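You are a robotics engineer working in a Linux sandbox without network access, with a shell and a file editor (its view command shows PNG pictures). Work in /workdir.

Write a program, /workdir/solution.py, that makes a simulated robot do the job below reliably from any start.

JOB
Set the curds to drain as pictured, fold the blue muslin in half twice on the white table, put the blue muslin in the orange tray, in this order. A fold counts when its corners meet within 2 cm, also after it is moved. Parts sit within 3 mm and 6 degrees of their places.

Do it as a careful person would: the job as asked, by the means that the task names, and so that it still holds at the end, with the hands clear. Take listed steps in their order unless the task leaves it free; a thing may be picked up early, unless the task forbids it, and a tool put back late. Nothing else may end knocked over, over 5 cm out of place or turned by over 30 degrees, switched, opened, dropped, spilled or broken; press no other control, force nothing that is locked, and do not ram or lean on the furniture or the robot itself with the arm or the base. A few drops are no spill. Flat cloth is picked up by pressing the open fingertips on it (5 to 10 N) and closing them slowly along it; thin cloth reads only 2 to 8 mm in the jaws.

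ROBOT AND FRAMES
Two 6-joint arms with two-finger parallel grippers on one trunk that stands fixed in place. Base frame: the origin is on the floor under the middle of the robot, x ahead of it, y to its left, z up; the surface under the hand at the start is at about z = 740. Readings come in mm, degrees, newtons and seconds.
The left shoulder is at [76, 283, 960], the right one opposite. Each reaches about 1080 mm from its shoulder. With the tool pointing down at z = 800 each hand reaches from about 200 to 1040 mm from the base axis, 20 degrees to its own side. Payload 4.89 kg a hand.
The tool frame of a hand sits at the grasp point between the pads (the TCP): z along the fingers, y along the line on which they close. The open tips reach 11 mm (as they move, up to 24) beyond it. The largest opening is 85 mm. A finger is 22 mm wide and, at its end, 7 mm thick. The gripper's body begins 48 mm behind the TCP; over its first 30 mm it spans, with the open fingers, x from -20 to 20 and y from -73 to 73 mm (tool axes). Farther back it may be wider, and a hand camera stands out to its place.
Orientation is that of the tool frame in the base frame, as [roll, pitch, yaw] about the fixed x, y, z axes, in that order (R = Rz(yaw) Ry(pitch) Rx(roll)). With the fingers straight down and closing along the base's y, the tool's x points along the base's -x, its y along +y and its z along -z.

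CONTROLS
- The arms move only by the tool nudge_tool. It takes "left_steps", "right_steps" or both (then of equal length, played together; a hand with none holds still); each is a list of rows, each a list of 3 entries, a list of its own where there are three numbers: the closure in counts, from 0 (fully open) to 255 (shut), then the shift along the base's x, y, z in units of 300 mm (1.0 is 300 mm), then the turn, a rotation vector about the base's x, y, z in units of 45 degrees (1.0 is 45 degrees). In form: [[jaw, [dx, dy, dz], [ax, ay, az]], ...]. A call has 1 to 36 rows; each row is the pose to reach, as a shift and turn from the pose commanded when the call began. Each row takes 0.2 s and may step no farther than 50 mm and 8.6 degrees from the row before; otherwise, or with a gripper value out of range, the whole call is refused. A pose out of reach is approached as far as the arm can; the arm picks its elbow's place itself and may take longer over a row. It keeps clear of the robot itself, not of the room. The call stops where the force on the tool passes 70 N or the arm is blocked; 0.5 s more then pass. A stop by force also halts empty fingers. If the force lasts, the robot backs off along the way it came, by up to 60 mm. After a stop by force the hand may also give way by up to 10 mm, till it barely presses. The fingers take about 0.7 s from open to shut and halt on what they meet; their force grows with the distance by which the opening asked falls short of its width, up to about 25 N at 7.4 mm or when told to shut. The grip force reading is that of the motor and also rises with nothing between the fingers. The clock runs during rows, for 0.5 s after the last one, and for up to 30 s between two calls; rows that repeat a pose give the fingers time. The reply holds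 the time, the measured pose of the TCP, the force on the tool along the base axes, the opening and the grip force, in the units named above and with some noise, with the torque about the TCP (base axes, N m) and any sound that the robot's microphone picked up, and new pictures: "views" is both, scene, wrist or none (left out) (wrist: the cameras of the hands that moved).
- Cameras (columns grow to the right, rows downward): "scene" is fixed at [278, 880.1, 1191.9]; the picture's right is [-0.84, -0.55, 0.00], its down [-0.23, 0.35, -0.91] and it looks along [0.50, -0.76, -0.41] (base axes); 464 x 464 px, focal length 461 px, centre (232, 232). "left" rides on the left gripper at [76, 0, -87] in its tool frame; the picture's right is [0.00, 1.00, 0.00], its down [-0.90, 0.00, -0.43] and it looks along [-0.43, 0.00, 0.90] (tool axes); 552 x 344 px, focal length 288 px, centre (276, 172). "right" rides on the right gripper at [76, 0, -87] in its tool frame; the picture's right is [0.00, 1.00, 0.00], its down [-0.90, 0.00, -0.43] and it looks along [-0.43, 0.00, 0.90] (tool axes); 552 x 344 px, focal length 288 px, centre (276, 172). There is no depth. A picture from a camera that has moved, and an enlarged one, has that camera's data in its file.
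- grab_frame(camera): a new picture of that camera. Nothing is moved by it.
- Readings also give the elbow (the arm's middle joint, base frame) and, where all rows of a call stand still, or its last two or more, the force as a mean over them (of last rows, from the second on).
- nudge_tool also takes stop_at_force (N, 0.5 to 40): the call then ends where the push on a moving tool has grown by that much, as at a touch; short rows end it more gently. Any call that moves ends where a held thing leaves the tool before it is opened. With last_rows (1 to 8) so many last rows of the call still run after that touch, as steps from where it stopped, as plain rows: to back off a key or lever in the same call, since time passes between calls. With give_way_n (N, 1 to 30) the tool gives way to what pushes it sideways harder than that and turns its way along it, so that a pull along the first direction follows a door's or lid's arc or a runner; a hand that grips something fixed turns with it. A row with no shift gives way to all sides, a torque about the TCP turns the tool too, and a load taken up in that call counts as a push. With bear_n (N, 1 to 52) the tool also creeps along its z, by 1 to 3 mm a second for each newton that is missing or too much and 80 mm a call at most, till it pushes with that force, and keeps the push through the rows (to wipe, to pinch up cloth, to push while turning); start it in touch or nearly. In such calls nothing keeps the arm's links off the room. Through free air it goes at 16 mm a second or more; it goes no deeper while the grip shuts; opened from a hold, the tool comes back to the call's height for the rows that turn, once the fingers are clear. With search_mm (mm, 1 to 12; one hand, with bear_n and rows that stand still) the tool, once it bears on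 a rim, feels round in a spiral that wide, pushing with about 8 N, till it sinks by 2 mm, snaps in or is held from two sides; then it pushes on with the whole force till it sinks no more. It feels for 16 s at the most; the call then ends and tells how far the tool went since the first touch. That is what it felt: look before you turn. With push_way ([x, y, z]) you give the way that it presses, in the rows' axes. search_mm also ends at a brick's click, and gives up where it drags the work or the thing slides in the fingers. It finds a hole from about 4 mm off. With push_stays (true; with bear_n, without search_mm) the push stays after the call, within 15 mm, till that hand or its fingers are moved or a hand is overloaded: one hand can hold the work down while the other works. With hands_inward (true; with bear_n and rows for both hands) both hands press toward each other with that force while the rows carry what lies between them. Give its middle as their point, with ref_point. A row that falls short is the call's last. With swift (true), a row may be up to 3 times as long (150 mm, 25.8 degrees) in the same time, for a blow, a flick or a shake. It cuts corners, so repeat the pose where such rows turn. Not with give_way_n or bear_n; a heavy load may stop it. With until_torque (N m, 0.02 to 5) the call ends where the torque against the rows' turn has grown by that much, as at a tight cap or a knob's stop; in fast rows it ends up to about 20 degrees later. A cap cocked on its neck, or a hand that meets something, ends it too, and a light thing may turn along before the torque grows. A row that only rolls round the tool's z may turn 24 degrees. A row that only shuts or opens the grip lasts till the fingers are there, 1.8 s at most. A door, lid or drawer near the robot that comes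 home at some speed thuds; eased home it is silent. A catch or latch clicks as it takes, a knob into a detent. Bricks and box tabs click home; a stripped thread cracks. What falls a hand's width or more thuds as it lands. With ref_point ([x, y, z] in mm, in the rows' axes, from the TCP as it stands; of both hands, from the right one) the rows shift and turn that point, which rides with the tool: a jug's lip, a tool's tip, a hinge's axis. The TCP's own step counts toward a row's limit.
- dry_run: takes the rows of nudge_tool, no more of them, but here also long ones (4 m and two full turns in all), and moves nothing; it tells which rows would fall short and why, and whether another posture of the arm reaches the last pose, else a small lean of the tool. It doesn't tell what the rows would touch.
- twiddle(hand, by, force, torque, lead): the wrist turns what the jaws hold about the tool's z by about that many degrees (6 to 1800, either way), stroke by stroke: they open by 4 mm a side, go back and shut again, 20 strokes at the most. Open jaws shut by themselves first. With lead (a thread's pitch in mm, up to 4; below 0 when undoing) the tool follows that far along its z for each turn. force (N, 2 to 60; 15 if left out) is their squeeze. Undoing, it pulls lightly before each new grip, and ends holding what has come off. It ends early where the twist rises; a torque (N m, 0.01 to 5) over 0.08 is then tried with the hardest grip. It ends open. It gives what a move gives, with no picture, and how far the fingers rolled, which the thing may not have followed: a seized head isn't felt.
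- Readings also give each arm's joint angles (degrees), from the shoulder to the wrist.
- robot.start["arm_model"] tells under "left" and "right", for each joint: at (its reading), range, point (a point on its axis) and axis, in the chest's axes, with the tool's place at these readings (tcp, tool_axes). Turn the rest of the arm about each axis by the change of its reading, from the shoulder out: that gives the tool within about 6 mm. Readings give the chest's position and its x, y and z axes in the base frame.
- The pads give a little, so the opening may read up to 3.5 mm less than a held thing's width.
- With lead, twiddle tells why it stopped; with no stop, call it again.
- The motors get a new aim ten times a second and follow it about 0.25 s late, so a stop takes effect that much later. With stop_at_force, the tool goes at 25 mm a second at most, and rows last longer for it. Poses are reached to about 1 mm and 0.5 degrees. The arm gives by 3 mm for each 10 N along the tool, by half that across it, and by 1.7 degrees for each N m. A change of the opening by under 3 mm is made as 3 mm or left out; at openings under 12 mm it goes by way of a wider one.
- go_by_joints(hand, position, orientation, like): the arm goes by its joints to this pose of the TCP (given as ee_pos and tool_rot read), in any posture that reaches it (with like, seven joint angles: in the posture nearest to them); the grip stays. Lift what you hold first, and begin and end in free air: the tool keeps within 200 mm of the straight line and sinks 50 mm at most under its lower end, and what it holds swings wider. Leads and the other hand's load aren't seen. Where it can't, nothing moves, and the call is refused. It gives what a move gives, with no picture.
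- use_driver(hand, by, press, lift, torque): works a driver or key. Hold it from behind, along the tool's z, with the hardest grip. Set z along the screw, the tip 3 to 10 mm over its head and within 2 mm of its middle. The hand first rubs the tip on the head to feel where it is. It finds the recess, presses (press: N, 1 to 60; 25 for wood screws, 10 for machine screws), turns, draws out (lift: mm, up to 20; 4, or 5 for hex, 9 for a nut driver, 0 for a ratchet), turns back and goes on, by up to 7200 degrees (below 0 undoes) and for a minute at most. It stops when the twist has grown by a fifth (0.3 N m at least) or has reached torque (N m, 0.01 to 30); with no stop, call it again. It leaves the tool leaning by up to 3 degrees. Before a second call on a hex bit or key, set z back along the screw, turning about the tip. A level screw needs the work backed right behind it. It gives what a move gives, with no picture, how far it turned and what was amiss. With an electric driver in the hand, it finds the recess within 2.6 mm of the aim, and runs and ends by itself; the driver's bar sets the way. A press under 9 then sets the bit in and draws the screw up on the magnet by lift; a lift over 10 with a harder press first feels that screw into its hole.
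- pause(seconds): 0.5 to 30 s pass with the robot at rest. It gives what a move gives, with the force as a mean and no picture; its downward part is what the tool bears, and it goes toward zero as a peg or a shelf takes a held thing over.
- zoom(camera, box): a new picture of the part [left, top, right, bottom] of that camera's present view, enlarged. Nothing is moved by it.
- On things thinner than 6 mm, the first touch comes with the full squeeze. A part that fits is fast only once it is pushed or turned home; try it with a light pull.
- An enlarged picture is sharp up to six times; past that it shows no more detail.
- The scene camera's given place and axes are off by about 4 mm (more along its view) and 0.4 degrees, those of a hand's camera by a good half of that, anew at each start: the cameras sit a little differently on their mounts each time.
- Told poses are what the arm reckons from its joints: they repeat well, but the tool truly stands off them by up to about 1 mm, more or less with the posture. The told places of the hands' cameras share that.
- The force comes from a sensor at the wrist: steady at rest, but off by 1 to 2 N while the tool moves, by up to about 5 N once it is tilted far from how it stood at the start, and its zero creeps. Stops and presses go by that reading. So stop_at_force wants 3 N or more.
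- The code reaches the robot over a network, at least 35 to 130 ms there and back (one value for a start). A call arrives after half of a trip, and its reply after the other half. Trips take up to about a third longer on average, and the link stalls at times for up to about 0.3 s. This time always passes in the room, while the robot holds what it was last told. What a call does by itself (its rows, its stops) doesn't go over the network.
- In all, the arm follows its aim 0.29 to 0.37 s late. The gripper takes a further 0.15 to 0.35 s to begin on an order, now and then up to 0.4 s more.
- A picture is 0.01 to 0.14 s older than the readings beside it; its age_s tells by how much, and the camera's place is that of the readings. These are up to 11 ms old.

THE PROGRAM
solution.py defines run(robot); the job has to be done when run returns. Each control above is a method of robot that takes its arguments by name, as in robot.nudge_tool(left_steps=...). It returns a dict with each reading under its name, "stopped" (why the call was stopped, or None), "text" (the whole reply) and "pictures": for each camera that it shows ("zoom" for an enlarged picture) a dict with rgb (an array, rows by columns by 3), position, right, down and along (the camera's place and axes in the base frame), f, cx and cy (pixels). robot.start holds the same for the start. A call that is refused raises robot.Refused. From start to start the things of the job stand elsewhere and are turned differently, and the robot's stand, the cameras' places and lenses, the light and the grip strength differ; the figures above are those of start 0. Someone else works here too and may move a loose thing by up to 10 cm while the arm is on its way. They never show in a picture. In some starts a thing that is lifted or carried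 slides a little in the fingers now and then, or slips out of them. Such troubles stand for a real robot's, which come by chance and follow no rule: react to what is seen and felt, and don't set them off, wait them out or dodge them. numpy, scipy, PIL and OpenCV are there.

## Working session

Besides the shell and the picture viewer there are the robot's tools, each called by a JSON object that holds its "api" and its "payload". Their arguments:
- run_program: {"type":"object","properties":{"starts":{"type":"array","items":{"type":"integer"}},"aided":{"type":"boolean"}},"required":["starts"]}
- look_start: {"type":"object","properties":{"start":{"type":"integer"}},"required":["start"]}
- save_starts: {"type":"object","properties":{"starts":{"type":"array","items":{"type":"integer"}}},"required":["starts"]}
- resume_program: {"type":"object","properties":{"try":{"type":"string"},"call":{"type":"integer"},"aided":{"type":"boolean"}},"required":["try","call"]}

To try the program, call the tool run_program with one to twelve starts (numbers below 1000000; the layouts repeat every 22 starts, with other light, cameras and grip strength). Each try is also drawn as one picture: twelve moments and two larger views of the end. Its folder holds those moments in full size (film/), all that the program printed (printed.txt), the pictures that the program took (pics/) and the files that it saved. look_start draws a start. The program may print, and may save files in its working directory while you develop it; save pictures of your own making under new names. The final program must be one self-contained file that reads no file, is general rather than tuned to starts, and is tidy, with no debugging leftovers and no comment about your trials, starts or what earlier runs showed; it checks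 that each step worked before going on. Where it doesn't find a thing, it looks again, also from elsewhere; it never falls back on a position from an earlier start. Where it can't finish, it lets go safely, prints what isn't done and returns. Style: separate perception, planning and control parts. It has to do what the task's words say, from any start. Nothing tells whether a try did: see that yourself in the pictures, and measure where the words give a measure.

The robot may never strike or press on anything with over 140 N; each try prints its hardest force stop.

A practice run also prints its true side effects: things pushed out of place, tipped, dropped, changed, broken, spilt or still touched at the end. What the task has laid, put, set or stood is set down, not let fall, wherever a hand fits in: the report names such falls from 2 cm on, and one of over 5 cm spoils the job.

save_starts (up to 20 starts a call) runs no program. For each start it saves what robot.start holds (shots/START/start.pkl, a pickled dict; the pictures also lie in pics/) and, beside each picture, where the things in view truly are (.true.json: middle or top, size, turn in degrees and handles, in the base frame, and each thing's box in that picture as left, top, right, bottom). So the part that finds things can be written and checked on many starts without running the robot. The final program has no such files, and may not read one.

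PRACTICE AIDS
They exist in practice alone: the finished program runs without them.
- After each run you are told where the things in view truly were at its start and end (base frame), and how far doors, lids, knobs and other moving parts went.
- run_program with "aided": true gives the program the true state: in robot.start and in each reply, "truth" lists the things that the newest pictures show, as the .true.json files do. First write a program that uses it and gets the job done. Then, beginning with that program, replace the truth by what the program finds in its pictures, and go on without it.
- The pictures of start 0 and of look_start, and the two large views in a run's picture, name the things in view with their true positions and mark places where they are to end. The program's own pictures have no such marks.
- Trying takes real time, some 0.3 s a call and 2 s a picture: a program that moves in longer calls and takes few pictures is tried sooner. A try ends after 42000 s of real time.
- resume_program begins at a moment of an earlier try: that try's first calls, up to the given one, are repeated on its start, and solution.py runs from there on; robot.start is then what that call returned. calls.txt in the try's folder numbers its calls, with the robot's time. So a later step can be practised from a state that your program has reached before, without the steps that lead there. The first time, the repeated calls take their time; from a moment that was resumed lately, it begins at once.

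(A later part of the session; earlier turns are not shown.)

```bash
cd /workdir; cat dev/src/a_head.py dev/src/b_see.py dev/src/c_held.py
```

```text
"""Sets the curds to drain, folds the muslin in half twice and lays it in the tray.

Lengths are in mm, angles in degrees, and places in the robot's base frame.
The file has four parts: perception, planning, control, and the steps of the job.
"""
import itertools
import math
from collections import namedtuple

import cv2
import numpy as np
from scipy import ndimage
from scipy.optimize import least_squares, minimize
from scipy.spatial.transform import Rotation

X, Y, Z = np.eye(3)
TABLE = 740.0
COLOURS = ("green", "yellow", "red")

# A round outline: its colour, its radius, its lower and upper end above the part's foot,
# for a hole the colour that lies around it, and whether the pale ground shows through its middle.
Round = namedtuple("Round", "colour radius low high within hollow", defaults=(None, False))
RING = {colour: Round(colour, 33.5, 8.0, 20.0, hollow=True) for colour in COLOURS}
BAR_HOLE = Round("hole", 7.5, 12.0, 12.0, "wood")
PITCH = 86.0

# A kind of part: the outline it is known by, its width in the jaws, the heights above its foot of the
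# fingertips and of the pads' middle, and the heights of its foot where it enters its place and where it rests.
Kind = namedtuple("Kind", "outline width tips pads entry seat")
KINDS = {
    **{colour + " mould": Kind(Round(colour, 29.0, 0.0, 60.0), 58.0, 30.0, 46.0, 760.0, 748.0) for colour in COLOURS},
    "follower": Kind(Round("dark", 25.0, 0.0, 5.0), 13.0, 30.0, 46.0, 808.0, 792.0),
    "bar": Kind(BAR_HOLE, 30.0, 2.5, 7.0, 852.0, 811.0),
    "weight": Kind(Round("black", 7.25, 19.0, 19.0, "pale"), 42.0, 3.0, 13.0, 852.0, 823.0),
}
TOPPLING = [kind for kind in KINDS if kind not in ("bar", "weight")]
Part = namedtuple("Part", "kind foot direction")

TRAY_SIDE, TRAY_HEIGHT, TRAY_FLOOR = 220.0, 30.0, 4.0
Box = namedtuple("Box", "centre size yaw")
# The table's edge toward the robot. In its frame x leads onto the table, y along it to the left and z up.
Edge = namedtuple("Edge", "origin yaw")


class Trouble(Exception):
    """The job cannot go on."""


class Mishap(Trouble):
    """A step did not work out, but may be tried again."""


def vec(*values):
    return np.array(values, float)


def unit(v):
    return v / np.linalg.norm(v)


def turn(axis, degrees):
    return Rotation.from_rotvec(np.asarray(axis, float) * degrees, degrees=True).as_matrix()


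def heading(v):
    return math.degrees(math.atan2(v[1], v[0]))


def toward(degrees):
    return turn(Z, degrees) @ X


def level(point, z):
    return vec(point[0], point[1], z)


def apart(a, b):
    """Distance between two places as seen from above."""
    return math.hypot(a[0] - b[0], a[1] - b[1])


def circle(count):
    angles = np.linspace(0, 2 * np.pi, count, endpoint=False)
    return np.stack([np.cos(angles), np.sin(angles), 0 * angles], 1)


# ---------------------------------------------------------------- perception

# Hue range and least saturation of each colour, after white balance.
HUES = {"red": (-14, 15, 0.33), "orange": (17, 34, 0.4), "wood": (25, 50, 0.2),
        "yellow": (40, 56, 0.33), "green": (90, 150, 0.17), "blue": (195, 226, 0.28)}


class View:
    """A picture of a hand camera with the geometry to relate it to the room."""

    def __init__(self, picture, opening, mount=np.zeros(7)):
        self.rgb = np.asarray(picture["rgb"], np.float32)
        self.told_origin = np.array(picture["position"], float)
        self.told_axes = np.array([picture[name] for name in ("right", "down", "along")], float)
        self.told_focal = picture["f"]
        self.centre = vec(picture["cx"], picture["cy"])
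        self.opening = opening
        self.masks = {}
        self.remount(mount)

    def remount(self, mount):
        """Applies the camera's shift (mm) and turn (degrees) on its mount and its lens's error (percent)."""
        self.origin = self.told_origin + mount[:3] @ self.told_axes
        self.axes = Rotation.from_rotvec(mount[3:6], degrees=True).as_matrix() @ self.told_axes
        self.focal = self.told_focal * (1 + mount[6] / 100)

    def project(self, points):
        local = (np.asarray(points) - self.origin) @ self.axes.T
        return self.centre + self.focal * local[..., :2] / np.maximum(local[..., 2:], 1.0)

    def rays(self, pixels):
        return (np.asarray(pixels) - self.centre) / self.focal @ self.axes[:2] + self.axes[2]

    def on_level(self, pixels, z):
        rays = self.rays(pixels)
        return self.origin + rays * (z - self.origin[2]) / rays[..., 2:]

    def shows(self, pixels):
        """Whether pixels lie in the picture and are not hidden by the fingers."""
        size = vec(*self.rgb.shape[1::-1])
        slope = (pixels - self.centre) / self.focal
        hidden = (slope[..., 1] > 0.07) & (np.abs(slope[..., 0]) > (self.opening / 2 - 2) / 137)
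        return np.all((pixels > 2) & (pixels < size - 2), axis=-1) & ~hidden

    @staticmethod
    def sample(image, pixels):
        return ndimage.map_coordinates(image, [pixels[..., 1] - 0.5, pixels[..., 0] - 0.5], order=1, mode="nearest")

    def mask(self, colour):
        """1 where the picture has that colour, else 0."""
        if not self.masks:
            smooth = cv2.GaussianBlur(self.rgb, (0, 0), 0.7)
            pixels = smooth[::4, ::4].reshape(-1, 3)
            grey = pixels[np.ptp(pixels, axis=1) <= 0.2 * pixels.max(1) + 1]
            grey = grey if len(grey) > 200 else np.full((1, 3), pixels.max())
            white = np.median(grey[grey.sum(1) >= np.percentile(grey.sum(1), 70)], axis=0)
            balanced = smooth / white.astype(np.float32)
            hue, saturation, value = cv2.split(cv2.cvtColor(balanced, cv2.COLOR_RGB2HSV))
            hue = (hue + 60) % 360 - 60
            for name, (first, last, least) in HUES.items():
                self.masks[name] = (hue > first) & (hue < last) & (saturation > least) & (value > 0.15)
            blueness = balanced[..., 2] - balanced[..., 0]
            fringe = ndimage.binary_dilation(self.masks["blue"], iterations=2)
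            self.masks["blue"] |= fringe & (blueness > 0.45 * ndimage.maximum_filter(blueness, 7))
            self.masks["shade"] = value < 0.58
            self.masks["hole"] = self.masks["shade"] | ndimage.binary_fill_holes(self.masks["wood"]) & ~self.masks["wood"]
            self.masks["black"] = value < 0.45
            self.masks["dark"] = (value < 0.52) & (saturation < 0.26) | (value < 0.15)
            self.masks["pale"] = (value > 0.56) & (saturation < 0.17)
        return self.masks[colour].astype(np.float32)


def outline_match(view, shape, feet):
    """How well the outline of a shape standing at each of the feet shows in a view (1 at best),
    and the share of that outline which is in sight."""
    spokes = circle(16)
    facing_away = (feet - view.origin) @ spokes.T + shape.radius > 0
    centres = feet[:, None] + np.where(facing_away, shape.high, shape.low)[..., None] * Z

    blur = np.maximum(1.0, 0.95 * np.linalg.norm(feet - view.origin, axis=1) / view.focal)[:, None, None]

    def at(gap):
        return view.project(centres + spokes * (shape.radius + gap))

    own = view.mask(shape.colour)
    seen = view.shows(at(-2.5)) & view.shows(at(3.0))
    if shape.within:
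        around = np.minimum(*(view.sample(view.mask(shape.within), at(gap)) for gap in (4.0, 5.5)))
        unbroken = np.sort(np.where(seen, around, 1.0), axis=1)[:, :4].mean(1, keepdims=True)
        match = view.sample(own, at(-3.5)) * unbroken
    else:
        core = view.sample(view.mask("pale"), at(-0.75 * shape.radius)).mean(1, keepdims=True)
        inward = 2.0 if shape.hollow else 2.5 * blur
        match = view.sample(own, at(-inward)) * (1 - view.sample(own, at(3.5 * blur)))
        match *= core if shape.hollow else 1 - core
    return (match * seen).sum(1) / np.maximum(seen.sum(1), 1), seen.mean(1)


def find_round(views, shape, middle, reach, step, least=0.6):
    """Feet of all shapes within `reach` of `middle`, the best match first."""
    ticks = np.arange(-reach, reach + step / 2, step)
    feet = np.stack(np.meshgrid(middle[0] + ticks, middle[1] + ticks, [middle[2]], indexing="ij"), -1).reshape(-1, 3)
    total, weight = np.zeros(len(feet)), np.zeros(len(feet))
    rim = feet[:, None] + circle(4) * (shape.radius - 2.5) + Z * shape.high
    hopeful = np.any([view.sample(view.mask(shape.colour), view.project(rim)).sum(1) > 1.5 for view in views], axis=0)
    for view in views:
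        match, share = outline_match(view, shape, feet[hopeful])
        share = np.where(share > 0.55, share, 0.0)
        total[hopeful] += match * share
        weight[hopeful] += share
    score = ndimage.gaussian_filter((total / np.maximum(weight, 0.8)).reshape(len(ticks), -1), 1.0 / step)
    peaks = np.flatnonzero((score == ndimage.maximum_filter(score, 5)) & (score > least))
    found = []
    for index in peaks[np.argsort(-score.flat[peaks])]:
        if all(apart(feet[index], other) > 2 * max(shape.radius, 15.0) - 8 for other, _ in found):
            found.append((feet[index], score.flat[index]))
    return found


def edge_pixels(view, image, points, outward, span):
    """For each point the pixel, within `span` along `outward`, where the image of a view brightens most steeply."""
    offsets = np.linspace(-span, span, int(span * 16) + 1)
    pixels = view.project(points[:, None] + outward[:, None] * offsets[:, None])
    profile = view.sample(cv2.GaussianBlur(image, (0, 0), 1.0), pixels)
    rise = ndimage.gaussian_filter1d(profile, 2.0, axis=1, order=1, mode="nearest")
    best = rise.argmax(1)
    rows = np.arange(len(points))
    strength = rise[rows, best]
    good = view.shows(pixels).all(1) & (best > 1) & (best < len(offsets) - 2)
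    if good.any():
        good &= strength > 0.35 * np.median(strength[good])
    return pixels[rows, best][good]


def outline_pixels(view, shape, foot, span=3.0):
    spokes = circle(120)
    facing_away = spokes @ (foot - view.origin) + shape.radius > 0
    points = foot + spokes * shape.radius + np.where(facing_away, shape.high, shape.low)[:, None] * Z
    image = view.rgb.max(axis=2) if shape.within == "wood" else view.rgb.min(axis=2)
    return edge_pixels(view, image, points, spokes, span)


def outline_gaps(view, pixels, shape, foot, axis=Z):
    """By how much the lines of sight through the pixels miss the outline of a shape."""
    rays = view.rays(pixels)
    start = view.origin - foot
    drift = rays / (rays @ axis)[:, None] - axis
    base = start - axis * (start @ axis) - drift * (start @ axis)
    height = np.clip(-(base * drift).sum(1) / ((drift * drift).sum(1) + 1e-9), shape.low, shape.high)
    return np.linalg.norm(base + drift * height[:, None], axis=1) - shape.radius


def refine_round(view, shape, foot):
    """The foot of an upright shape to a fraction of a millimetre, or None if its outline does not fit."""
    for span in (3.5, 1.5):
        pixels = outline_pixels(view, shape, foot, span)
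        if len(pixels) < 40:
            return None
        fit = least_squares(lambda q: outline_gaps(view, pixels, shape, vec(q[0], q[1], foot[2])) - q[2],
                            [foot[0], foot[1], 0.0], loss="cauchy", f_scale=0.25)
        foot = vec(fit.x[0], fit.x[1], foot[2])
    return foot if np.sum(np.abs(fit.fun) < 0.6) >= 40 and abs(fit.x[2]) < 1.5 else None


def find_plate(view, middle, reach):
    """The three rings in their row on the plate, by colour, or None."""
    found = [find_round([view], RING[colour], middle, reach, 2.0, 0.25)[:3] for colour in COLOURS]
    rows = []
    for trio in itertools.product(*found):
        spans = sorted(apart(a[0], b[0]) for a, b in itertools.combinations(trio, 2))
        if np.abs(np.array(spans) - vec(1, 1, 2) * PITCH).max() < 7:
            rows.append((sum(score for _, score in trio), [foot for foot, _ in trio]))
    return dict(zip(COLOURS, max(rows, key=lambda row: row[0])[1])) if rows else None


def calibrate(sightings):
    """The camera's mount errors and the rings' places that best agree with all sightings.
    A sighting is a view, a ring's colour and where that ring seemed to be in it."""
    edges = [(view, colour, outline_pixels(view, RING[colour], foot, 1.5)) for view, colour, foot in sightings]
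    seen = {colour: foot for _, colour, foot in sightings}
    spread = vec(2.5, 2.5, 4.0, 0.2, 0.2, 0.2, 1.0)
    order = sorted(COLOURS, key=lambda colour: seen[colour][0])

    def places(q):
        return {colour: vec(q[7], q[8], TABLE) + toward(q[9]) * PITCH * (k - 1) for k, colour in enumerate(order)}

    def gaps(q):
        parts = [0.3 * q[:7] / spread]
        for view, colour, pixels in edges:
            view.remount(q[:7])
            parts.append(outline_gaps(view, pixels, RING[colour], places(q)[colour]) - q[10])
        return np.concatenate(parts)

    first = [0] * 7 + list(seen[order[1]][:2]) + [heading(seen[order[2]] - seen[order[0]]), 0]
    fit = least_squares(gaps, first, loss="soft_l1", f_scale=0.3)
    if np.median(np.abs(fit.fun)) > 0.4:
        raise Trouble("the rings on the plate could not be measured")
    return fit.x[:7], places(fit.x)


def find_bars(views, middle, reach, step):
    """Bars near `middle`, each known by its three holes in a row."""
    holes = [foot for foot, _ in find_round(views, BAR_HOLE, middle, reach, step)]
    return [Part("bar", centre, heading(last - first)) for centre in holes for first, last in itertools.combinations(holes, 2)
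            if abs(apart(first, last) - 2 * PITCH) < 8 and apart((first + last) / 2, centre) < 5]


def find_parts(views, kind, middle, reach, step=2.5):
    """Parts of one kind that stand within `reach` of `middle`, on the level of `middle`."""
    if kind == "bar":
        return find_bars(views, middle, reach + PITCH, step)
    return [Part(kind, foot, 0.0) for foot, _ in find_round(views, KINDS[kind].outline, middle, reach, step)]


def arc(radius, height, first, last, along=0.0):
    """Points of a level circle and their tangents; 0 degrees is the side that faces the hand's camera."""
    angles = np.radians(np.linspace(first, last, max(6, round(radius * abs(last - first) / 130))))
    spokes = np.stack([np.cos(angles), np.sin(angles), 0 * angles], 1)
    return np.hstack([spokes * radius + vec(along, 0, height), np.cross(Z, spokes)])


def line(start, end, count):
    return np.hstack([np.linspace(start, end, count), np.tile(unit(np.subtract(end, start)), (count, 1))])


def held_edges(kind):
    """The edges of a part that the hand's camera sees while it is held, with x toward the camera."""
    if kind == "follower":
        edges = [arc(25, 0, -75, 75), arc(25, 5, 75, 135), arc(25, 5, -135, -75), arc(6.5, 58.5, 120, 240)]
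    elif kind == "weight":
        edges = [arc(21, 20, -170, 180), arc(21, 0, -70, 70), arc(8.25, 20, -170, 180), arc(7.25, 19, -170, 180)]
    elif kind == "bar":
        edges = [line((100, y, 12), (-50, y, 12), 24) for y in (-15, 15)]
        edges += [arc(7.5, 12, first, first + 170, along) for along in (0, PITCH) for first in (0, 180)]
    else:
        edges = [arc(29, 60, 85, 275), arc(26, 58.5, -60, 60), arc(26, 44, 130, 230), arc(29, 0, -60, 60)]
        edges += [line((11, y, 3), (11, y, 27), 10) for y in (-26.8, 26.8)]
    return np.vstack(edges)


def measure_held(view, kind, foot, frame):
    """How a held part sits in the fingers, and how well that fits the picture (1 at best).
    If it sat as meant, it would stand at `foot`, with the rows of `frame` as its axes.
    The result is its shift away from the camera, its shift up, and its tilt about the closing axis."""
    pads = KINDS[kind].pads * Z
    edges = held_edges(kind)
    unhidden = (np.abs(edges[:, 1]) < view.opening / 2 + 1.5) | view.shows(view.project(foot + edges[:, :3] @ frame))
    edges = edges[unhidden]
    image = np.log(view.rgb + 25) if kind != "follower" else np.dstack([view.mask("dark")] * 2) * 0.5
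    size = vec(*view.rgb.shape[1::-1])

    def slopes(blur):
        smooth = cv2.GaussianBlur(image, (0, 0), blur)
        du, dv = (cv2.Sobel(smooth, -1, *order) * blur for order in ((1, 0), (0, 1)))
        return [(a * b).mean(2) for a, b in ((du, du), (du, dv), (dv, dv))]

    def scores(seats, tensor):
        tilts = Rotation.from_rotvec(-seats[:, 2:] * Y, degrees=True).as_matrix().transpose(0, 2, 1)
        points = foot + ((edges[:, :3] - pads) @ tilts + pads + (seats[:, 1:2] * Z - seats[:, :1] * X)[:, None]) @ frame
        pixels = view.project(points)
        run = view.project(points + edges[:, 3:] @ tilts @ frame) - pixels
        tu, tv = np.moveaxis(run / np.linalg.norm(run, axis=-1, keepdims=True), -1, 0)
        uu, uv, vv = (view.sample(part, pixels) for part in tensor)
        across = np.maximum(uu * tv * tv - 2 * uv * tu * tv + vv * tu * tu, 0)
        strength = np.maximum(np.sqrt(across) - 2 * np.sqrt(np.maximum(uu + vv - across, 0)), 0)
        inside = np.all((pixels > 1) & (pixels < size - 1), axis=-1)
        match = (inside * strength / (strength + 0.35)).sum(1) / np.maximum(inside.sum(1), 0.85 * len(edges))
        return match - np.abs(seats) @ vec(0.008, 0.003, 0.008)

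    def grid(*ticks):
        return np.stack(np.meshgrid(*ticks), -1).reshape(-1, 3)

    seats = grid(np.arange(-12, 12.1, 1.5), np.arange(-21, 4.6, 1.5), np.arange(-18, 18.1, 3))
    seats = seats[np.argsort(-scores(seats, slopes(2.2)))[:12]]
    fine = slopes(1.0)
    for step in (0.75, 0.4, 0.2):
        near = np.arange(-2, 3) * step
        seats = np.unique((seats[:, None] + grid(near, near, 2 * near)).reshape(-1, 3).round(3), axis=0)
        score = scores(seats, fine)
        seats = seats[np.argsort(-score)[:12]]
    return seats[0], score.max()


def shows_in_place(view, part):
    """Whether the view shows the part sitting at its place in the press."""
    foot, spokes = part.foot, circle(24)
    far = spokes[spokes @ unit(level(foot - view.origin, 0)) > 0.3]
    along = toward(part.direction)
    if part.kind == "follower":
        marks = [("dark", foot + far * 19 + 5 * Z, True), ("dark", foot + spokes * 2.5 + 59 * Z, True)]
    elif part.kind == "weight":
        marks = [("pale", foot + spokes * 16 + 20 * Z, True), ("shade", foot + spokes * 2.5 + 28 * Z, True)]
    elif part.kind == "bar":
        strip = np.array([along * x + np.cross(Z, along) * y for x in (-65, -45, -25, 45, 65) for y in (-11, 11)])
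        stems = np.array([along * PITCH * k + Z * z for k in (-1, 0, 1) for z in (25, 32, 39)])
        marks = [("wood", foot + strip + 12 * Z, True), ("shade", foot + stems, True)]
    else:
        colour = KINDS[part.kind].outline.colour
        marks = [(colour, foot + spokes * 27 + 60 * Z, True), (colour, foot + far * 32.5 + 60 * Z, False)]
    for colour, points, wanted in marks:
        pixels = view.project(points)
        pixels = pixels[view.shows(pixels)]
        if len(pixels) < 3 or np.mean((view.sample(view.mask(colour), pixels) > 0.5) == wanted) < 0.7:
            return False
    return True
```

```bash
cd /workdir; cat dev/src/c_map.py dev/src/c_topple.py dev/src/d_plan.py dev/src/d_right.py
```

```text
def from_above(views, image_of, middle, reach):
    """The places of a level square in steps of a millimetre, and what each view shows there (NaN if nothing)."""
    ticks = np.arange(-reach, reach + 1.0)
    places = middle + ticks[:, None, None] * X + ticks[:, None] * Y
    layers = []
    for view in views:
        pixels = view.project(places)
        layers.append(np.where(view.shows(pixels), view.sample(image_of(view), pixels), np.nan))
    return places, np.array(layers)


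def find_patch(views, colour, middle, reach):
    """The outline of the largest patch of a colour on the level of `middle` (None if there is none),
    and whether all of it is in sight."""
    places, layers = from_above(views, lambda view: view.mask(colour), middle, reach)
    seen = np.isfinite(layers).sum(0)
    patch = (np.nansum(layers, axis=0) > 0.5 * seen).astype(np.uint8)
    patch = cv2.morphologyEx(patch, cv2.MORPH_OPEN, np.ones((3, 3)))
    contours = cv2.findContours(patch, cv2.RETR_EXTERNAL, cv2.CHAIN_APPROX_NONE)[0]
    if not contours or max(map(cv2.contourArea, contours)) < 2000:
        return None, False
    columns, rows = max(contours, key=cv2.contourArea)[:, 0].T
    return places[rows, columns], ndimage.binary_erosion(seen > 0, iterations=3)[rows, columns].all()


def box_of(outline):
    """The smallest rectangle around an outline, with a yaw of at most 45 degrees."""
    centre, size, angle = cv2.minAreaRect(outline[:, :2].astype(np.float32))
    quarters = round(angle / 90)
    return Box(vec(*centre, outline[0, 2]), vec(*size)[::-1 if quarters % 2 else 1], angle - 90 * quarters)


def corners_of(outline, yaw=0.0):
    """The corners of a four-sided outline: near left, near right, far right, far left."""
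    corners = []
    for diagonal in (135, 225, 315, 45):
        extent = outline @ toward(yaw + diagonal)
        corners.append(outline[extent > extent.max() - 1.0].mean(0))
    return np.array(corners)


def find_table_edge(views, beside):
    """The table's edge between the robot and a place on the table, or None."""
    places, layers = from_above(views, lambda view: view.rgb.mean(2) / view.rgb.max(), level(beside, TABLE) - 160 * X, 160)
    steps = ndimage.gaussian_filter(layers, (0, 1.5, 3.0), order=(0, 1, 0))
    steps = np.abs(np.nan_to_num(steps))
    points = np.vstack([places[step.argmax(0), np.arange(step.shape[1])][step.max(0) > 0.02] for step in steps])
    best = np.zeros(0, bool)
    for first, second in itertools.combinations(points[::max(1, len(points) // 25)], 2):
        if apart(first, second) > 50:
            on_line = np.abs((points - first) @ np.cross(unit(second - first), Z)) < 1.5
            best = on_line if on_line.sum() > best.sum() else best
    if best.sum() < 120:
        return None
    slope, offset = np.polyfit(points[best, 1], points[best, 0], 1)
    return Edge(vec(offset, 0, TABLE), -math.degrees(math.atan(slope)))


def find_tray(view, middle, reach):
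    """The tray's rim, or None. Part of it may be out of sight or behind the muslin."""
    places, layers = from_above([view], lambda view: (2 * view.mask("orange") - 1) * (1 - view.mask("blue")),
                                level(middle, TABLE + TRAY_HEIGHT), reach)
    places, orange = places[::2, ::2], np.nan_to_num(layers[0, ::2, ::2])
    ticks = np.arange(-176, 177, 2.0)
    offsets = ticks[:, None, None] * X + ticks[:, None] * Y
    fits = []
    for yaw in np.arange(-45, 45, 2.0):
        inward = TRAY_SIDE / 2 - np.abs(offsets @ turn(Z, yaw)).max(-1)
        rim = np.sign(inward) * (np.abs(inward) < 14)
        match = cv2.filter2D(orange, -1, rim / np.abs(rim).sum(), borderType=cv2.BORDER_CONSTANT)
        best = np.unravel_index(match.argmax(), match.shape)
        fits.append((match[best], yaw, best))
    match, yaw, best = max(fits)
    print("TRAY", round(match, 2), places[best], yaw)  #D
    return Box(places[best], vec(TRAY_SIDE, TRAY_SIDE), yaw) if match > 0.3 else None


def shows_tray(view, tray):
    """Whether the rim, as far as it is in sight, still runs where it did."""
    spokes = circle(48) / np.abs(circle(48)).max(1, keepdims=True) @ turn(Z, tray.yaw).T
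    pixels = view.project([tray.centre + spokes * (TRAY_SIDE / 2 + gap) for gap in (-14, 14)])
    inside, outside = view.sample(view.mask("orange"), pixels)
    seen = np.all(view.shows(pixels) & (view.sample(view.mask("blue"), pixels) < 0.5), axis=0)
    print("RIM", seen.sum(), (inside - outside)[seen].sum())  #D
    return (inside - outside)[seen].sum() >= 0.45 * seen.sum()


def cylinders_of(kind):
    """A follower or a mould as cylinders on one axis: radius, lower end and upper end."""
    return ((25.0, 0.0, 5.0), (10.0, 5.0, 19.0), (6.5, 19.0, 60.0)) if kind == "follower" else ((29.0, 0.0, 60.0),)


def lowest_point(kind, foot, frame):
    sine = math.hypot(*frame[2, :2])
    return foot[2] + min(height * frame[2, 2] - radius * sine for radius, *ends in cylinders_of(kind) for height in ends)


def silhouette(view, cylinders, foot, frame=np.eye(3)):
    image = np.zeros(view.rgb.shape[:2], np.uint8)
    for radius, low, high in cylinders:
        rims = np.vstack([circle(20) * radius + Z * height for height in (low, high)])
        pixels = np.clip(view.project(foot + rims @ frame), -2000, 2000)
        cv2.fillConvexPoly(image, cv2.convexHull(np.int32(pixels * 16 - 8)), 1, shift=4)
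    return image


def traces(view, kind, alike):
    """1 where a view has the colour of a kind of part, -1 where not, and 0 where it does not tell.
    It counts less where it is explained by one of the things `alike`, each given by its cylinders and its foot."""
    shown = view.shows(np.stack(np.meshgrid(*map(np.arange, view.rgb.shape[1::-1])), -1) + 0.5)
    own = ndimage.binary_fill_holes(view.mask(KINDS[kind].outline.colour)) & (view.mask("pale") == 0) & shown
    if kind == "follower":
        patches = ndimage.label(own)[0]
        shown &= ~(own & np.isin(patches, np.r_[patches[3], patches[:, 3], patches[:, -4]]))
    explained = sum((silhouette(view, *thing) for thing in alike), np.zeros(shown.shape, np.uint8))
    return np.float32(shown * np.where(own, np.where(cv2.dilate(explained, np.ones((5, 5))), 0.25, 1.0), -1.0))


def find_strays(views, kind, alike, middle):
    """Rough places where the views agree on something of a kind's colour that is not accounted for, the likeliest first."""
    images = {view: traces(view, kind, alike) for view in views}
    peaks = []
    for rise in (15, 40, 70):
        places, layers = from_above(views, images.get, level(middle, TABLE + rise), 400)
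        agreed = (layers > 0.5).sum(0) / np.maximum((np.abs(layers) > 0.1).sum(0), 3)
        amount = ndimage.gaussian_filter(agreed ** 2, 12.0)
        tops = (amount == ndimage.maximum_filter(amount, 41)) & (amount > 0.1)
        peaks += [(value * math.exp(-apart(place, middle) / 300), place) for value, place in zip(amount[tops], places[tops])]
    found = []
    for _, place in sorted(peaks, key=lambda peak: -peak[0]):
        if all(apart(place, other) > 45 for other in found):
            found.append(place)
    return found


def curd_shows(views, foot, frame):
    """Above 0 if the views show curd where a mould with these axes would be open, below 0 if they show its own colour."""
    total = 0.0
    for view in views:
        eye, spots = (view.origin - foot) @ frame.T, np.vstack([circle(12) * radius + 44 * Z for radius in (7, 14, 21)])
        at_rim = spots + (eye - spots) * 16 / max(eye[2] - 44, 1.0)
        pixels = view.project(foot + spots[np.hypot(*at_rim.T[:2]) < 22] @ frame)
        ridge = view.project(foot + np.outer(np.linspace(6, 54, 13), frame[2]) + 29 * unit(Z - frame[2] * frame[2, 2]))
        tint = np.moveaxis(view.rgb / (view.rgb.sum(2, keepdims=True) + 1), 2, 0)
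        change = [view.sample(layer, pixels[view.shows(pixels)]) - np.median(view.sample(layer, ridge)) for layer in tint]
        print("TINT", len(change[0]), np.median(np.linalg.norm(change, axis=0)) * 100 if len(change[0]) else "")  #D
        total += np.sum(np.linalg.norm(change, axis=0) - 0.06) * view.shows(ridge).all()
    return total


def measure_stray(views, kind, alike, near):
    """The foot and the axes of a part that lies near a place in any posture, or None."""
    images, cylinders = [traces(view, kind, alike) for view in views], cylinders_of(kind)

    def posture(q):
        frame = turn(vec(q[3], q[4], 0), 1).T
        foot = q[:3] - 30 * frame[2]
        return foot + Z * max(0.0, TABLE - lowest_point(kind, foot, frame)), frame

    def covered(q, margin=0.0):
        grown = [(radius + margin, low - margin, high + margin) for radius, low, high in cylinders]
        return np.concatenate([image[silhouette(view, grown, *posture(q)).view(bool)] for view, image in zip(views, images)])

    def improved(q, size, count):
        simplex = q + size * np.vstack([np.zeros(5), np.diag([1, 1, 1, 1.5, 1.5])])
        return minimize(lambda q: -covered(q).sum(), q, method="Nelder-Mead", options={"initial_simplex": simplex, "maxfev": count})

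    starts = [np.r_[near, spoke[:2] * tilt] for tilt, count in ((0, 1), (45, 4), (100, 10)) for spoke in circle(count)]
    fits = sorted((improved(q, 14.0, 110) for q in starts), key=lambda fit: fit.fun)
    best = min((improved(fit.x, 6.0, 220) for fit in fits[:3]), key=lambda fit: fit.fun).x
    inside, wider = covered(best), covered(best, 10.0)
    around = ((wider > 0.5).sum() - (inside > 0.5).sum()) / max(1, len(wider) - len(inside))
    print("FIT", best, (inside > 0).sum(), (inside > 0.5).sum(), (inside < 0).sum(), round(around, 2))  #D
    if (inside > 0).sum() < 1.5 * (inside < 0).sum() or (inside > 0.5).sum() < 500 or around > 0.4:
        return None
    foot, frame = posture(best)
    reverse = foot + 60 * frame[2], frame * vec(1, -1, -1)[:, None]
    if kind == "follower" or abs(frame[2, 2]) > 0.5:
        return reverse if kind != "follower" and frame[2, 2] < 0 else (foot, frame)
    print("CURD", round(100 * curd_shows(views, foot, frame)), round(100 * curd_shows(views, *reverse)))  #D
    return max((foot, frame), reverse, key=lambda option: curd_shows(views, *option))


# ------------------------------------------------------------------ planning

# A pose of the TCP, with the opening to reach there (None keeps the opening).
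Pose = namedtuple("Pose", "position rotation opening", defaults=(None,))
Post = namedtuple("Post", "place radius top")
Grasp = namedtuple("Grasp", "pick_yaw place_yaw lean")
SIDE = {"left": 1, "right": -1}
SHOULDERS = {hand: vec(60, 420 * side, 960) for hand, side in SIDE.items()}
HOVER, STANDOFF = 125.0, 40.0
FINGER_GAP = 6.0
CLAMP_LEAN = 60.0
SHUT_TIPS = 24.0
# A part is carried less high over the table than over other things: having slid, it still clears them.
OVER_TABLE, OVER_THINGS = 10.0, 16.0
# The second fold: share of the way, rise as a share of the way, and roll of the right hand.
FOLD_ARC = ((0.01, 0.1, 42), (0.07, 0.23, 54), (0.22, 0.35, 24), (0.48, 0.37, -6), (0.69, 0.27, -35),
            (0.86, 0.135, -65), (0.955, 0.045, -84), (1, 0, -90))
# For that fold: where the corner is clamped and the edge is pinched, and the ways of the two hands' fingertips.
Flip = namedtuple("Flip", "corner spot corner_way crease_way")
EDGE_OPENING, EDGE_GAP = 40.0, 7.0


def tool(yaw=0.0, lean=0.0):
    """Fingers down, leaning by `lean` toward the heading `yaw`; the camera is on the other side."""
    return turn(Z, yaw) @ turn(Y, -lean) @ np.diag([-1.0, 1.0, -1.0])


def tip_length(opening):
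    """How far the fingertips reach beyond the TCP."""
    return math.sqrt(57.15 ** 2 - (opening / 2 - 4.8) ** 2) - 32.0


def forearm_end(hand, position, rotation):
    """Where the forearm ends for a pose of the TCP, and the normal of the plane in which the arm bends."""
    wrist = position - 242.1 * rotation[:, 2]
    x, y, _ = wrist - SHOULDERS[hand]
    swing = math.atan2(y, x) + SIDE[hand] * math.asin(min(1.0, 134 / math.hypot(x, y)))
    normal = vec(-math.sin(swing), math.cos(swing), 0)
    return wrist - 100 * unit(np.cross(rotation[:, 2], normal)), normal


def spare_reach(hand, position, rotation):
    """By how much the arm could stretch farther than this pose needs."""
    end, normal = forearm_end(hand, position, rotation)
    return 817 - np.linalg.norm(np.cross(end - SHOULDERS[hand], normal))


def yaw_of(rotation):
    return heading(-rotation[:, 0])


def upright(yaw):
    """The axes, as rows, of a part that stands upright under a hand with this yaw."""
    return turn(Z, yaw + 180).T


class Hold(namedtuple("Hold", "foot frame")):
    """A part's foot and axes in the frame of the tool that holds it."""

    @classmethod
    def meant(cls, kind, lean):
        spec = KINDS[kind]
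        rise = spec.pads - spec.tips - 11 * math.sin(math.radians(lean))
        return cls.at(kind, lean, spec.pads, rise / math.cos(math.radians(lean)))

    @classmethod
    def at(cls, kind, lean, height, beyond):
        """The fingers cross the part's axis at a height over its foot, and their tips reach so far beyond it."""
        rotation = tool(0, lean)
        return cls((tip_length(KINDS[kind].width) - beyond) * Z - height * Z @ rotation, upright(0) @ rotation)

    def slid(self, kind, seat):
        """This hold after the part has moved in the fingers as `measure_held` tells it."""
        pads, tilt = KINDS[kind].pads * Z, turn(Y, -seat[2]).T
        return Hold(self.foot + (pads - pads @ tilt + seat[1] * Z - seat[0] * X) @ self.frame, tilt @ self.frame)

    def pose_for(self, foot, yaw, opening=None):
        """The pose of the hand in which the part stands upright at `foot`."""
        return self.pose_with(foot, upright(yaw), opening)

    def pose_with(self, foot, frame, opening=None):
        """The pose of the hand in which the part has that foot and those axes."""
        rotation = frame.T @ self.frame
        return Pose(foot - rotation @ self.foot, rotation, opening)

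    def part_at(self, pose):
        return pose.position + pose.rotation @ self.foot, self.frame @ pose.rotation.T


def posts_of(part):
    """A part as upright cylinders that the hand must keep clear of."""
    foot = part.foot
    if part.kind == "bar":
        return [Post(foot + toward(part.direction) * along, 18.0, foot[2] + 12) for along in np.linspace(-94, 94, 13)]
    if part.kind == "follower":
        return [Post(foot, 25.0, foot[2] + 5), Post(foot, 12.0, foot[2] + 20), Post(foot, 7.0, foot[2] + 60)]
    spec = KINDS[part.kind]
    return [Post(foot, spec.width / 2, foot[2] + (20 if part.kind == "weight" else 60))]


def hand_points(opening):
    """Points on the outside of the fingers, the knuckles and the camera, in the tool's frame."""
    tip, half = tip_length(opening), opening / 2
    points = [(x, side * y, z) for x in (-11, 0, 11) for side in (-1, 1)
              for y, z in ((half, tip), (half + 8, tip), (half + 18, tip - 30), (min(half + 38, 75), tip - 45))]
    return np.array(points + [(x, y, -78) for x in (55, 77, 99) for y in (-22, 0, 22)], float)


def gaps_to(points, posts):
    """For each point and post the gap as seen from above, and the point's height over the post's top."""
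    places, radii, tops = (np.array(column) for column in zip(*posts))
    return np.linalg.norm(points[..., None, :2] - places[:, :2], axis=-1) - radii, points[..., 2:] - tops


def clearance(pose, opening, posts):
    """The least gap between the posts and a hand that is lowered into the pose."""
    return np.maximum(*gaps_to(pose.position + hand_points(opening) @ pose.rotation.T, posts)).min()


def choose_grasp(part, goal, posts):
    """The hand's yaw for picking and placing and its lean, the same for both, so that the part stays upright."""
    spec = KINDS[part.kind]

    def best_yaw(thing, hold, rise, opening):
        yaws = np.arange(-90, 91, 10.0)
        if part.kind == "bar":
            yaws = [yaw for yaw in thing.direction + 180 * np.arange(-2, 3) if abs(yaw) < 125]
        costs = [(math.inf, 0.0)]
        for yaw in yaws:
            pose = hold.pose_for(thing.foot, yaw)
            if spare_reach("left", pose.position + rise * Z, pose.rotation) > 6:
                costs.append((12 * max(0.0, 8 - clearance(pose, opening, posts)) + 0.1 * abs(yaw), yaw))
        return min(costs)

    options = []
    for lean in np.arange(0, 37, 3.0):
        hold = Hold.meant(part.kind, lean)
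        pick = best_yaw(part, hold, HOVER, spec.width + 2 * FINGER_GAP)
        place = best_yaw(goal, hold, 75.0, spec.width + 8)
        options.append((pick[0] + place[0] + 0.6 * lean, Grasp(pick[1], place[1], lean)))
    total, grasp = min(options)
    if total == math.inf:
        raise Trouble(f"the {part.kind} is out of reach")
    return grasp


def carry_way(kind, hold, start, end, yaws, posts):
    """Poses that carry a part from over `start` to over `end`: low, and around other things rather than over them."""
    spec = KINDS[kind]
    body = np.vstack([circle(12) * (25.0 if kind == "follower" else spec.width / 2), 0 * Z])
    if kind == "bar":
        body = np.array([(x, y, 0) for x in np.linspace(-106, 106, 11) for y in (-15, 15)])
    hand = (hand_points(spec.width) - hold.foot) @ hold.frame.T
    shares = np.linspace(0, 1, 25)
    headings = yaws[0] + (yaws[1] - yaws[0]) * shares
    frames = np.array([upright(yaw) for yaw in headings])

    def lowest(track, points):
        gap, over = gaps_to((track * vec(1, 1, 0))[:, None] + points @ frames, posts)
        return np.where(gap < 7, OVER_THINGS - over, 0).max(axis=(1, 2))

    tracks = []
    for bow in itertools.product(np.linspace(-120, 120, 7), repeat=2):
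        bend = (start + end) / 2 + vec(*bow, 0) * 1.5
        track = np.outer((1 - shares) ** 2, start) + np.outer(2 * shares * (1 - shares), bend) + np.outer(shares ** 2, end)
        strides = np.linalg.norm(np.gradient(track[:, :2], axis=0), axis=1)
        astray = max(0.0, track[:, 0].max() - max(start[0], end[0]), min(start[0], end[0]) - track[:, 0].min())
        under = np.maximum(lowest(track, body) - TABLE, 0)
        tracks.append((strides @ (1 + 6 * (under > 0) + under / 10) + 20 * astray, track, np.cumsum(strides)))
    _, track, distance = min(tracks, key=lambda option: option[0])
    need = np.maximum(lowest(track, np.vstack([body, hand])), TABLE + OVER_TABLE + 3 * shares)
    need[0], need[-1] = max(need[0], start[2] + OVER_TABLE), max(need[-1], end[2])
    heights = (need - 2 * np.maximum(np.abs(distance[:, None] - distance) - 14, 0)).max(1)
    heights = np.minimum(np.maximum.accumulate(heights), np.maximum.accumulate(heights[::-1])[::-1])
    return [hold.pose_for(level(point, z), yaw) for point, z, yaw in zip(track, heights, headings)]


def free_spot(posts, middle):
    """A place on the table near `middle` with as much room around it as can be had."""
    ticks = np.arange(-100, 101, 10.0)
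    spots = (middle + ticks[:, None, None] * X + 1.3 * ticks[:, None] * Y).reshape(-1, 3)
    gaps, over = gaps_to(spots, posts)
    room = np.minimum((gaps + 0.5 * over).min(1), 70)
    return spots[np.argmax(room - 0.05 * np.linalg.norm(spots - middle, axis=1))]


def hand_body(opening):
    """Points all over the fingers, the gripper's body and the wrist, in the tool's frame, also as the hand draws back."""
    body = [(x, y, z) for x in (-20, 0, 20) for y in np.linspace(-73, 73, 13) for z in (-48, -78)]
    points = np.vstack([hand_points(opening), body] + [circle(16) * 42 - Z * back for back in (90, 130, 170, 210)])
    return np.vstack([points - Z * back for back in np.linspace(0, STANDOFF, 4)])


def passing_height(posts):
    return max(post.top for post in posts) + 75


def awkwardness(pose, opening, posts):
    """How ill a leaning pose suits the left arm: infinite if it is out of reach or meets something."""
    position, rotation, _ = pose
    lean, yaw = math.degrees(math.acos(np.clip(-rotation[2, 2], -1, 1))), abs(yaw_of(rotation))
    back = position - STANDOFF * rotation[:, 2]
    stops = (position, back, level(position, passing_height(posts)), level(back, passing_height(posts)))
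    if lean > 56 or yaw > 125 or any(spare_reach("left", stop, rotation) < 3 for stop in stops):
        return math.inf
    forearm = forearm_end("left", position, rotation)[0] + circle(16) * 40 - 45 * Z
    points = np.vstack([position + hand_body(opening) @ rotation.T, forearm])
    behind = np.minimum((position - points) @ rotation[:, 2] + tip_length(opening), 100)
    gap = np.maximum(*gaps_to(points, posts)).min()
    if gap < 0 or np.any(points[:, 2] < TABLE + 3 + 0.1 * behind):
        return math.inf
    return 6 * max(0.0, 12 - gap) + 0.3 * lean + 0.1 * yaw


def plan_righting(kind, foot, frame, spot, posts):
    """Poses for gripping a part that has that foot and those axes, and for standing it on a spot; or None.

    Where the hand cannot lean far enough, the part is set on its edge, from which it rocks onto its foot.
    Where even that fails, it is only moved to the spot as it lies.
    """
    height, beyond, steepest = (32.0, 6.0, 40) if kind == "follower" else (44.0, 12.0, 30)
    radius, opening = KINDS[kind].outline.radius, KINDS[kind].width + 2 * FINGER_GAP
    plans = []
    for lean in range(-110, 111, 5):
        hold = Hold.at(kind, lean, height, beyond)
        picks = [hold.pose_with(foot, turn(Z, spin) @ frame, opening) for spin in range(0, 360, 6)]
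        cost, pick = min(((awkwardness(pose, opening, posts), pose) for pose in picks), key=lambda option: option[0])
        if cost == math.inf:
            continue
        nearer = pick._replace(position=pick.position + spot - level(foot + 30 * frame[2], lowest_point(kind, foot, frame)))
        plans.append((cost + awkwardness(nearer, opening, posts) + 1000, pick, nearer))
        for yaw, tilt in itertools.product(range(-120, 121, 15), range(0, steepest + 1, 10)):
            ahead = toward(yaw) * math.copysign(radius, lean)
            tip = turn(np.cross(Z, ahead) / radius, tilt)
            place = hold.pose_with(spot + ahead - tip @ ahead, upright(yaw) @ tip.T)
            plans.append((cost + awkwardness(place, opening, posts) + tilt + 0.02 * tilt ** 2, pick, place))
    cost, *poses = min(plans, key=lambda plan: plan[0], default=(math.inf,))
    return poses if cost < math.inf else None
```

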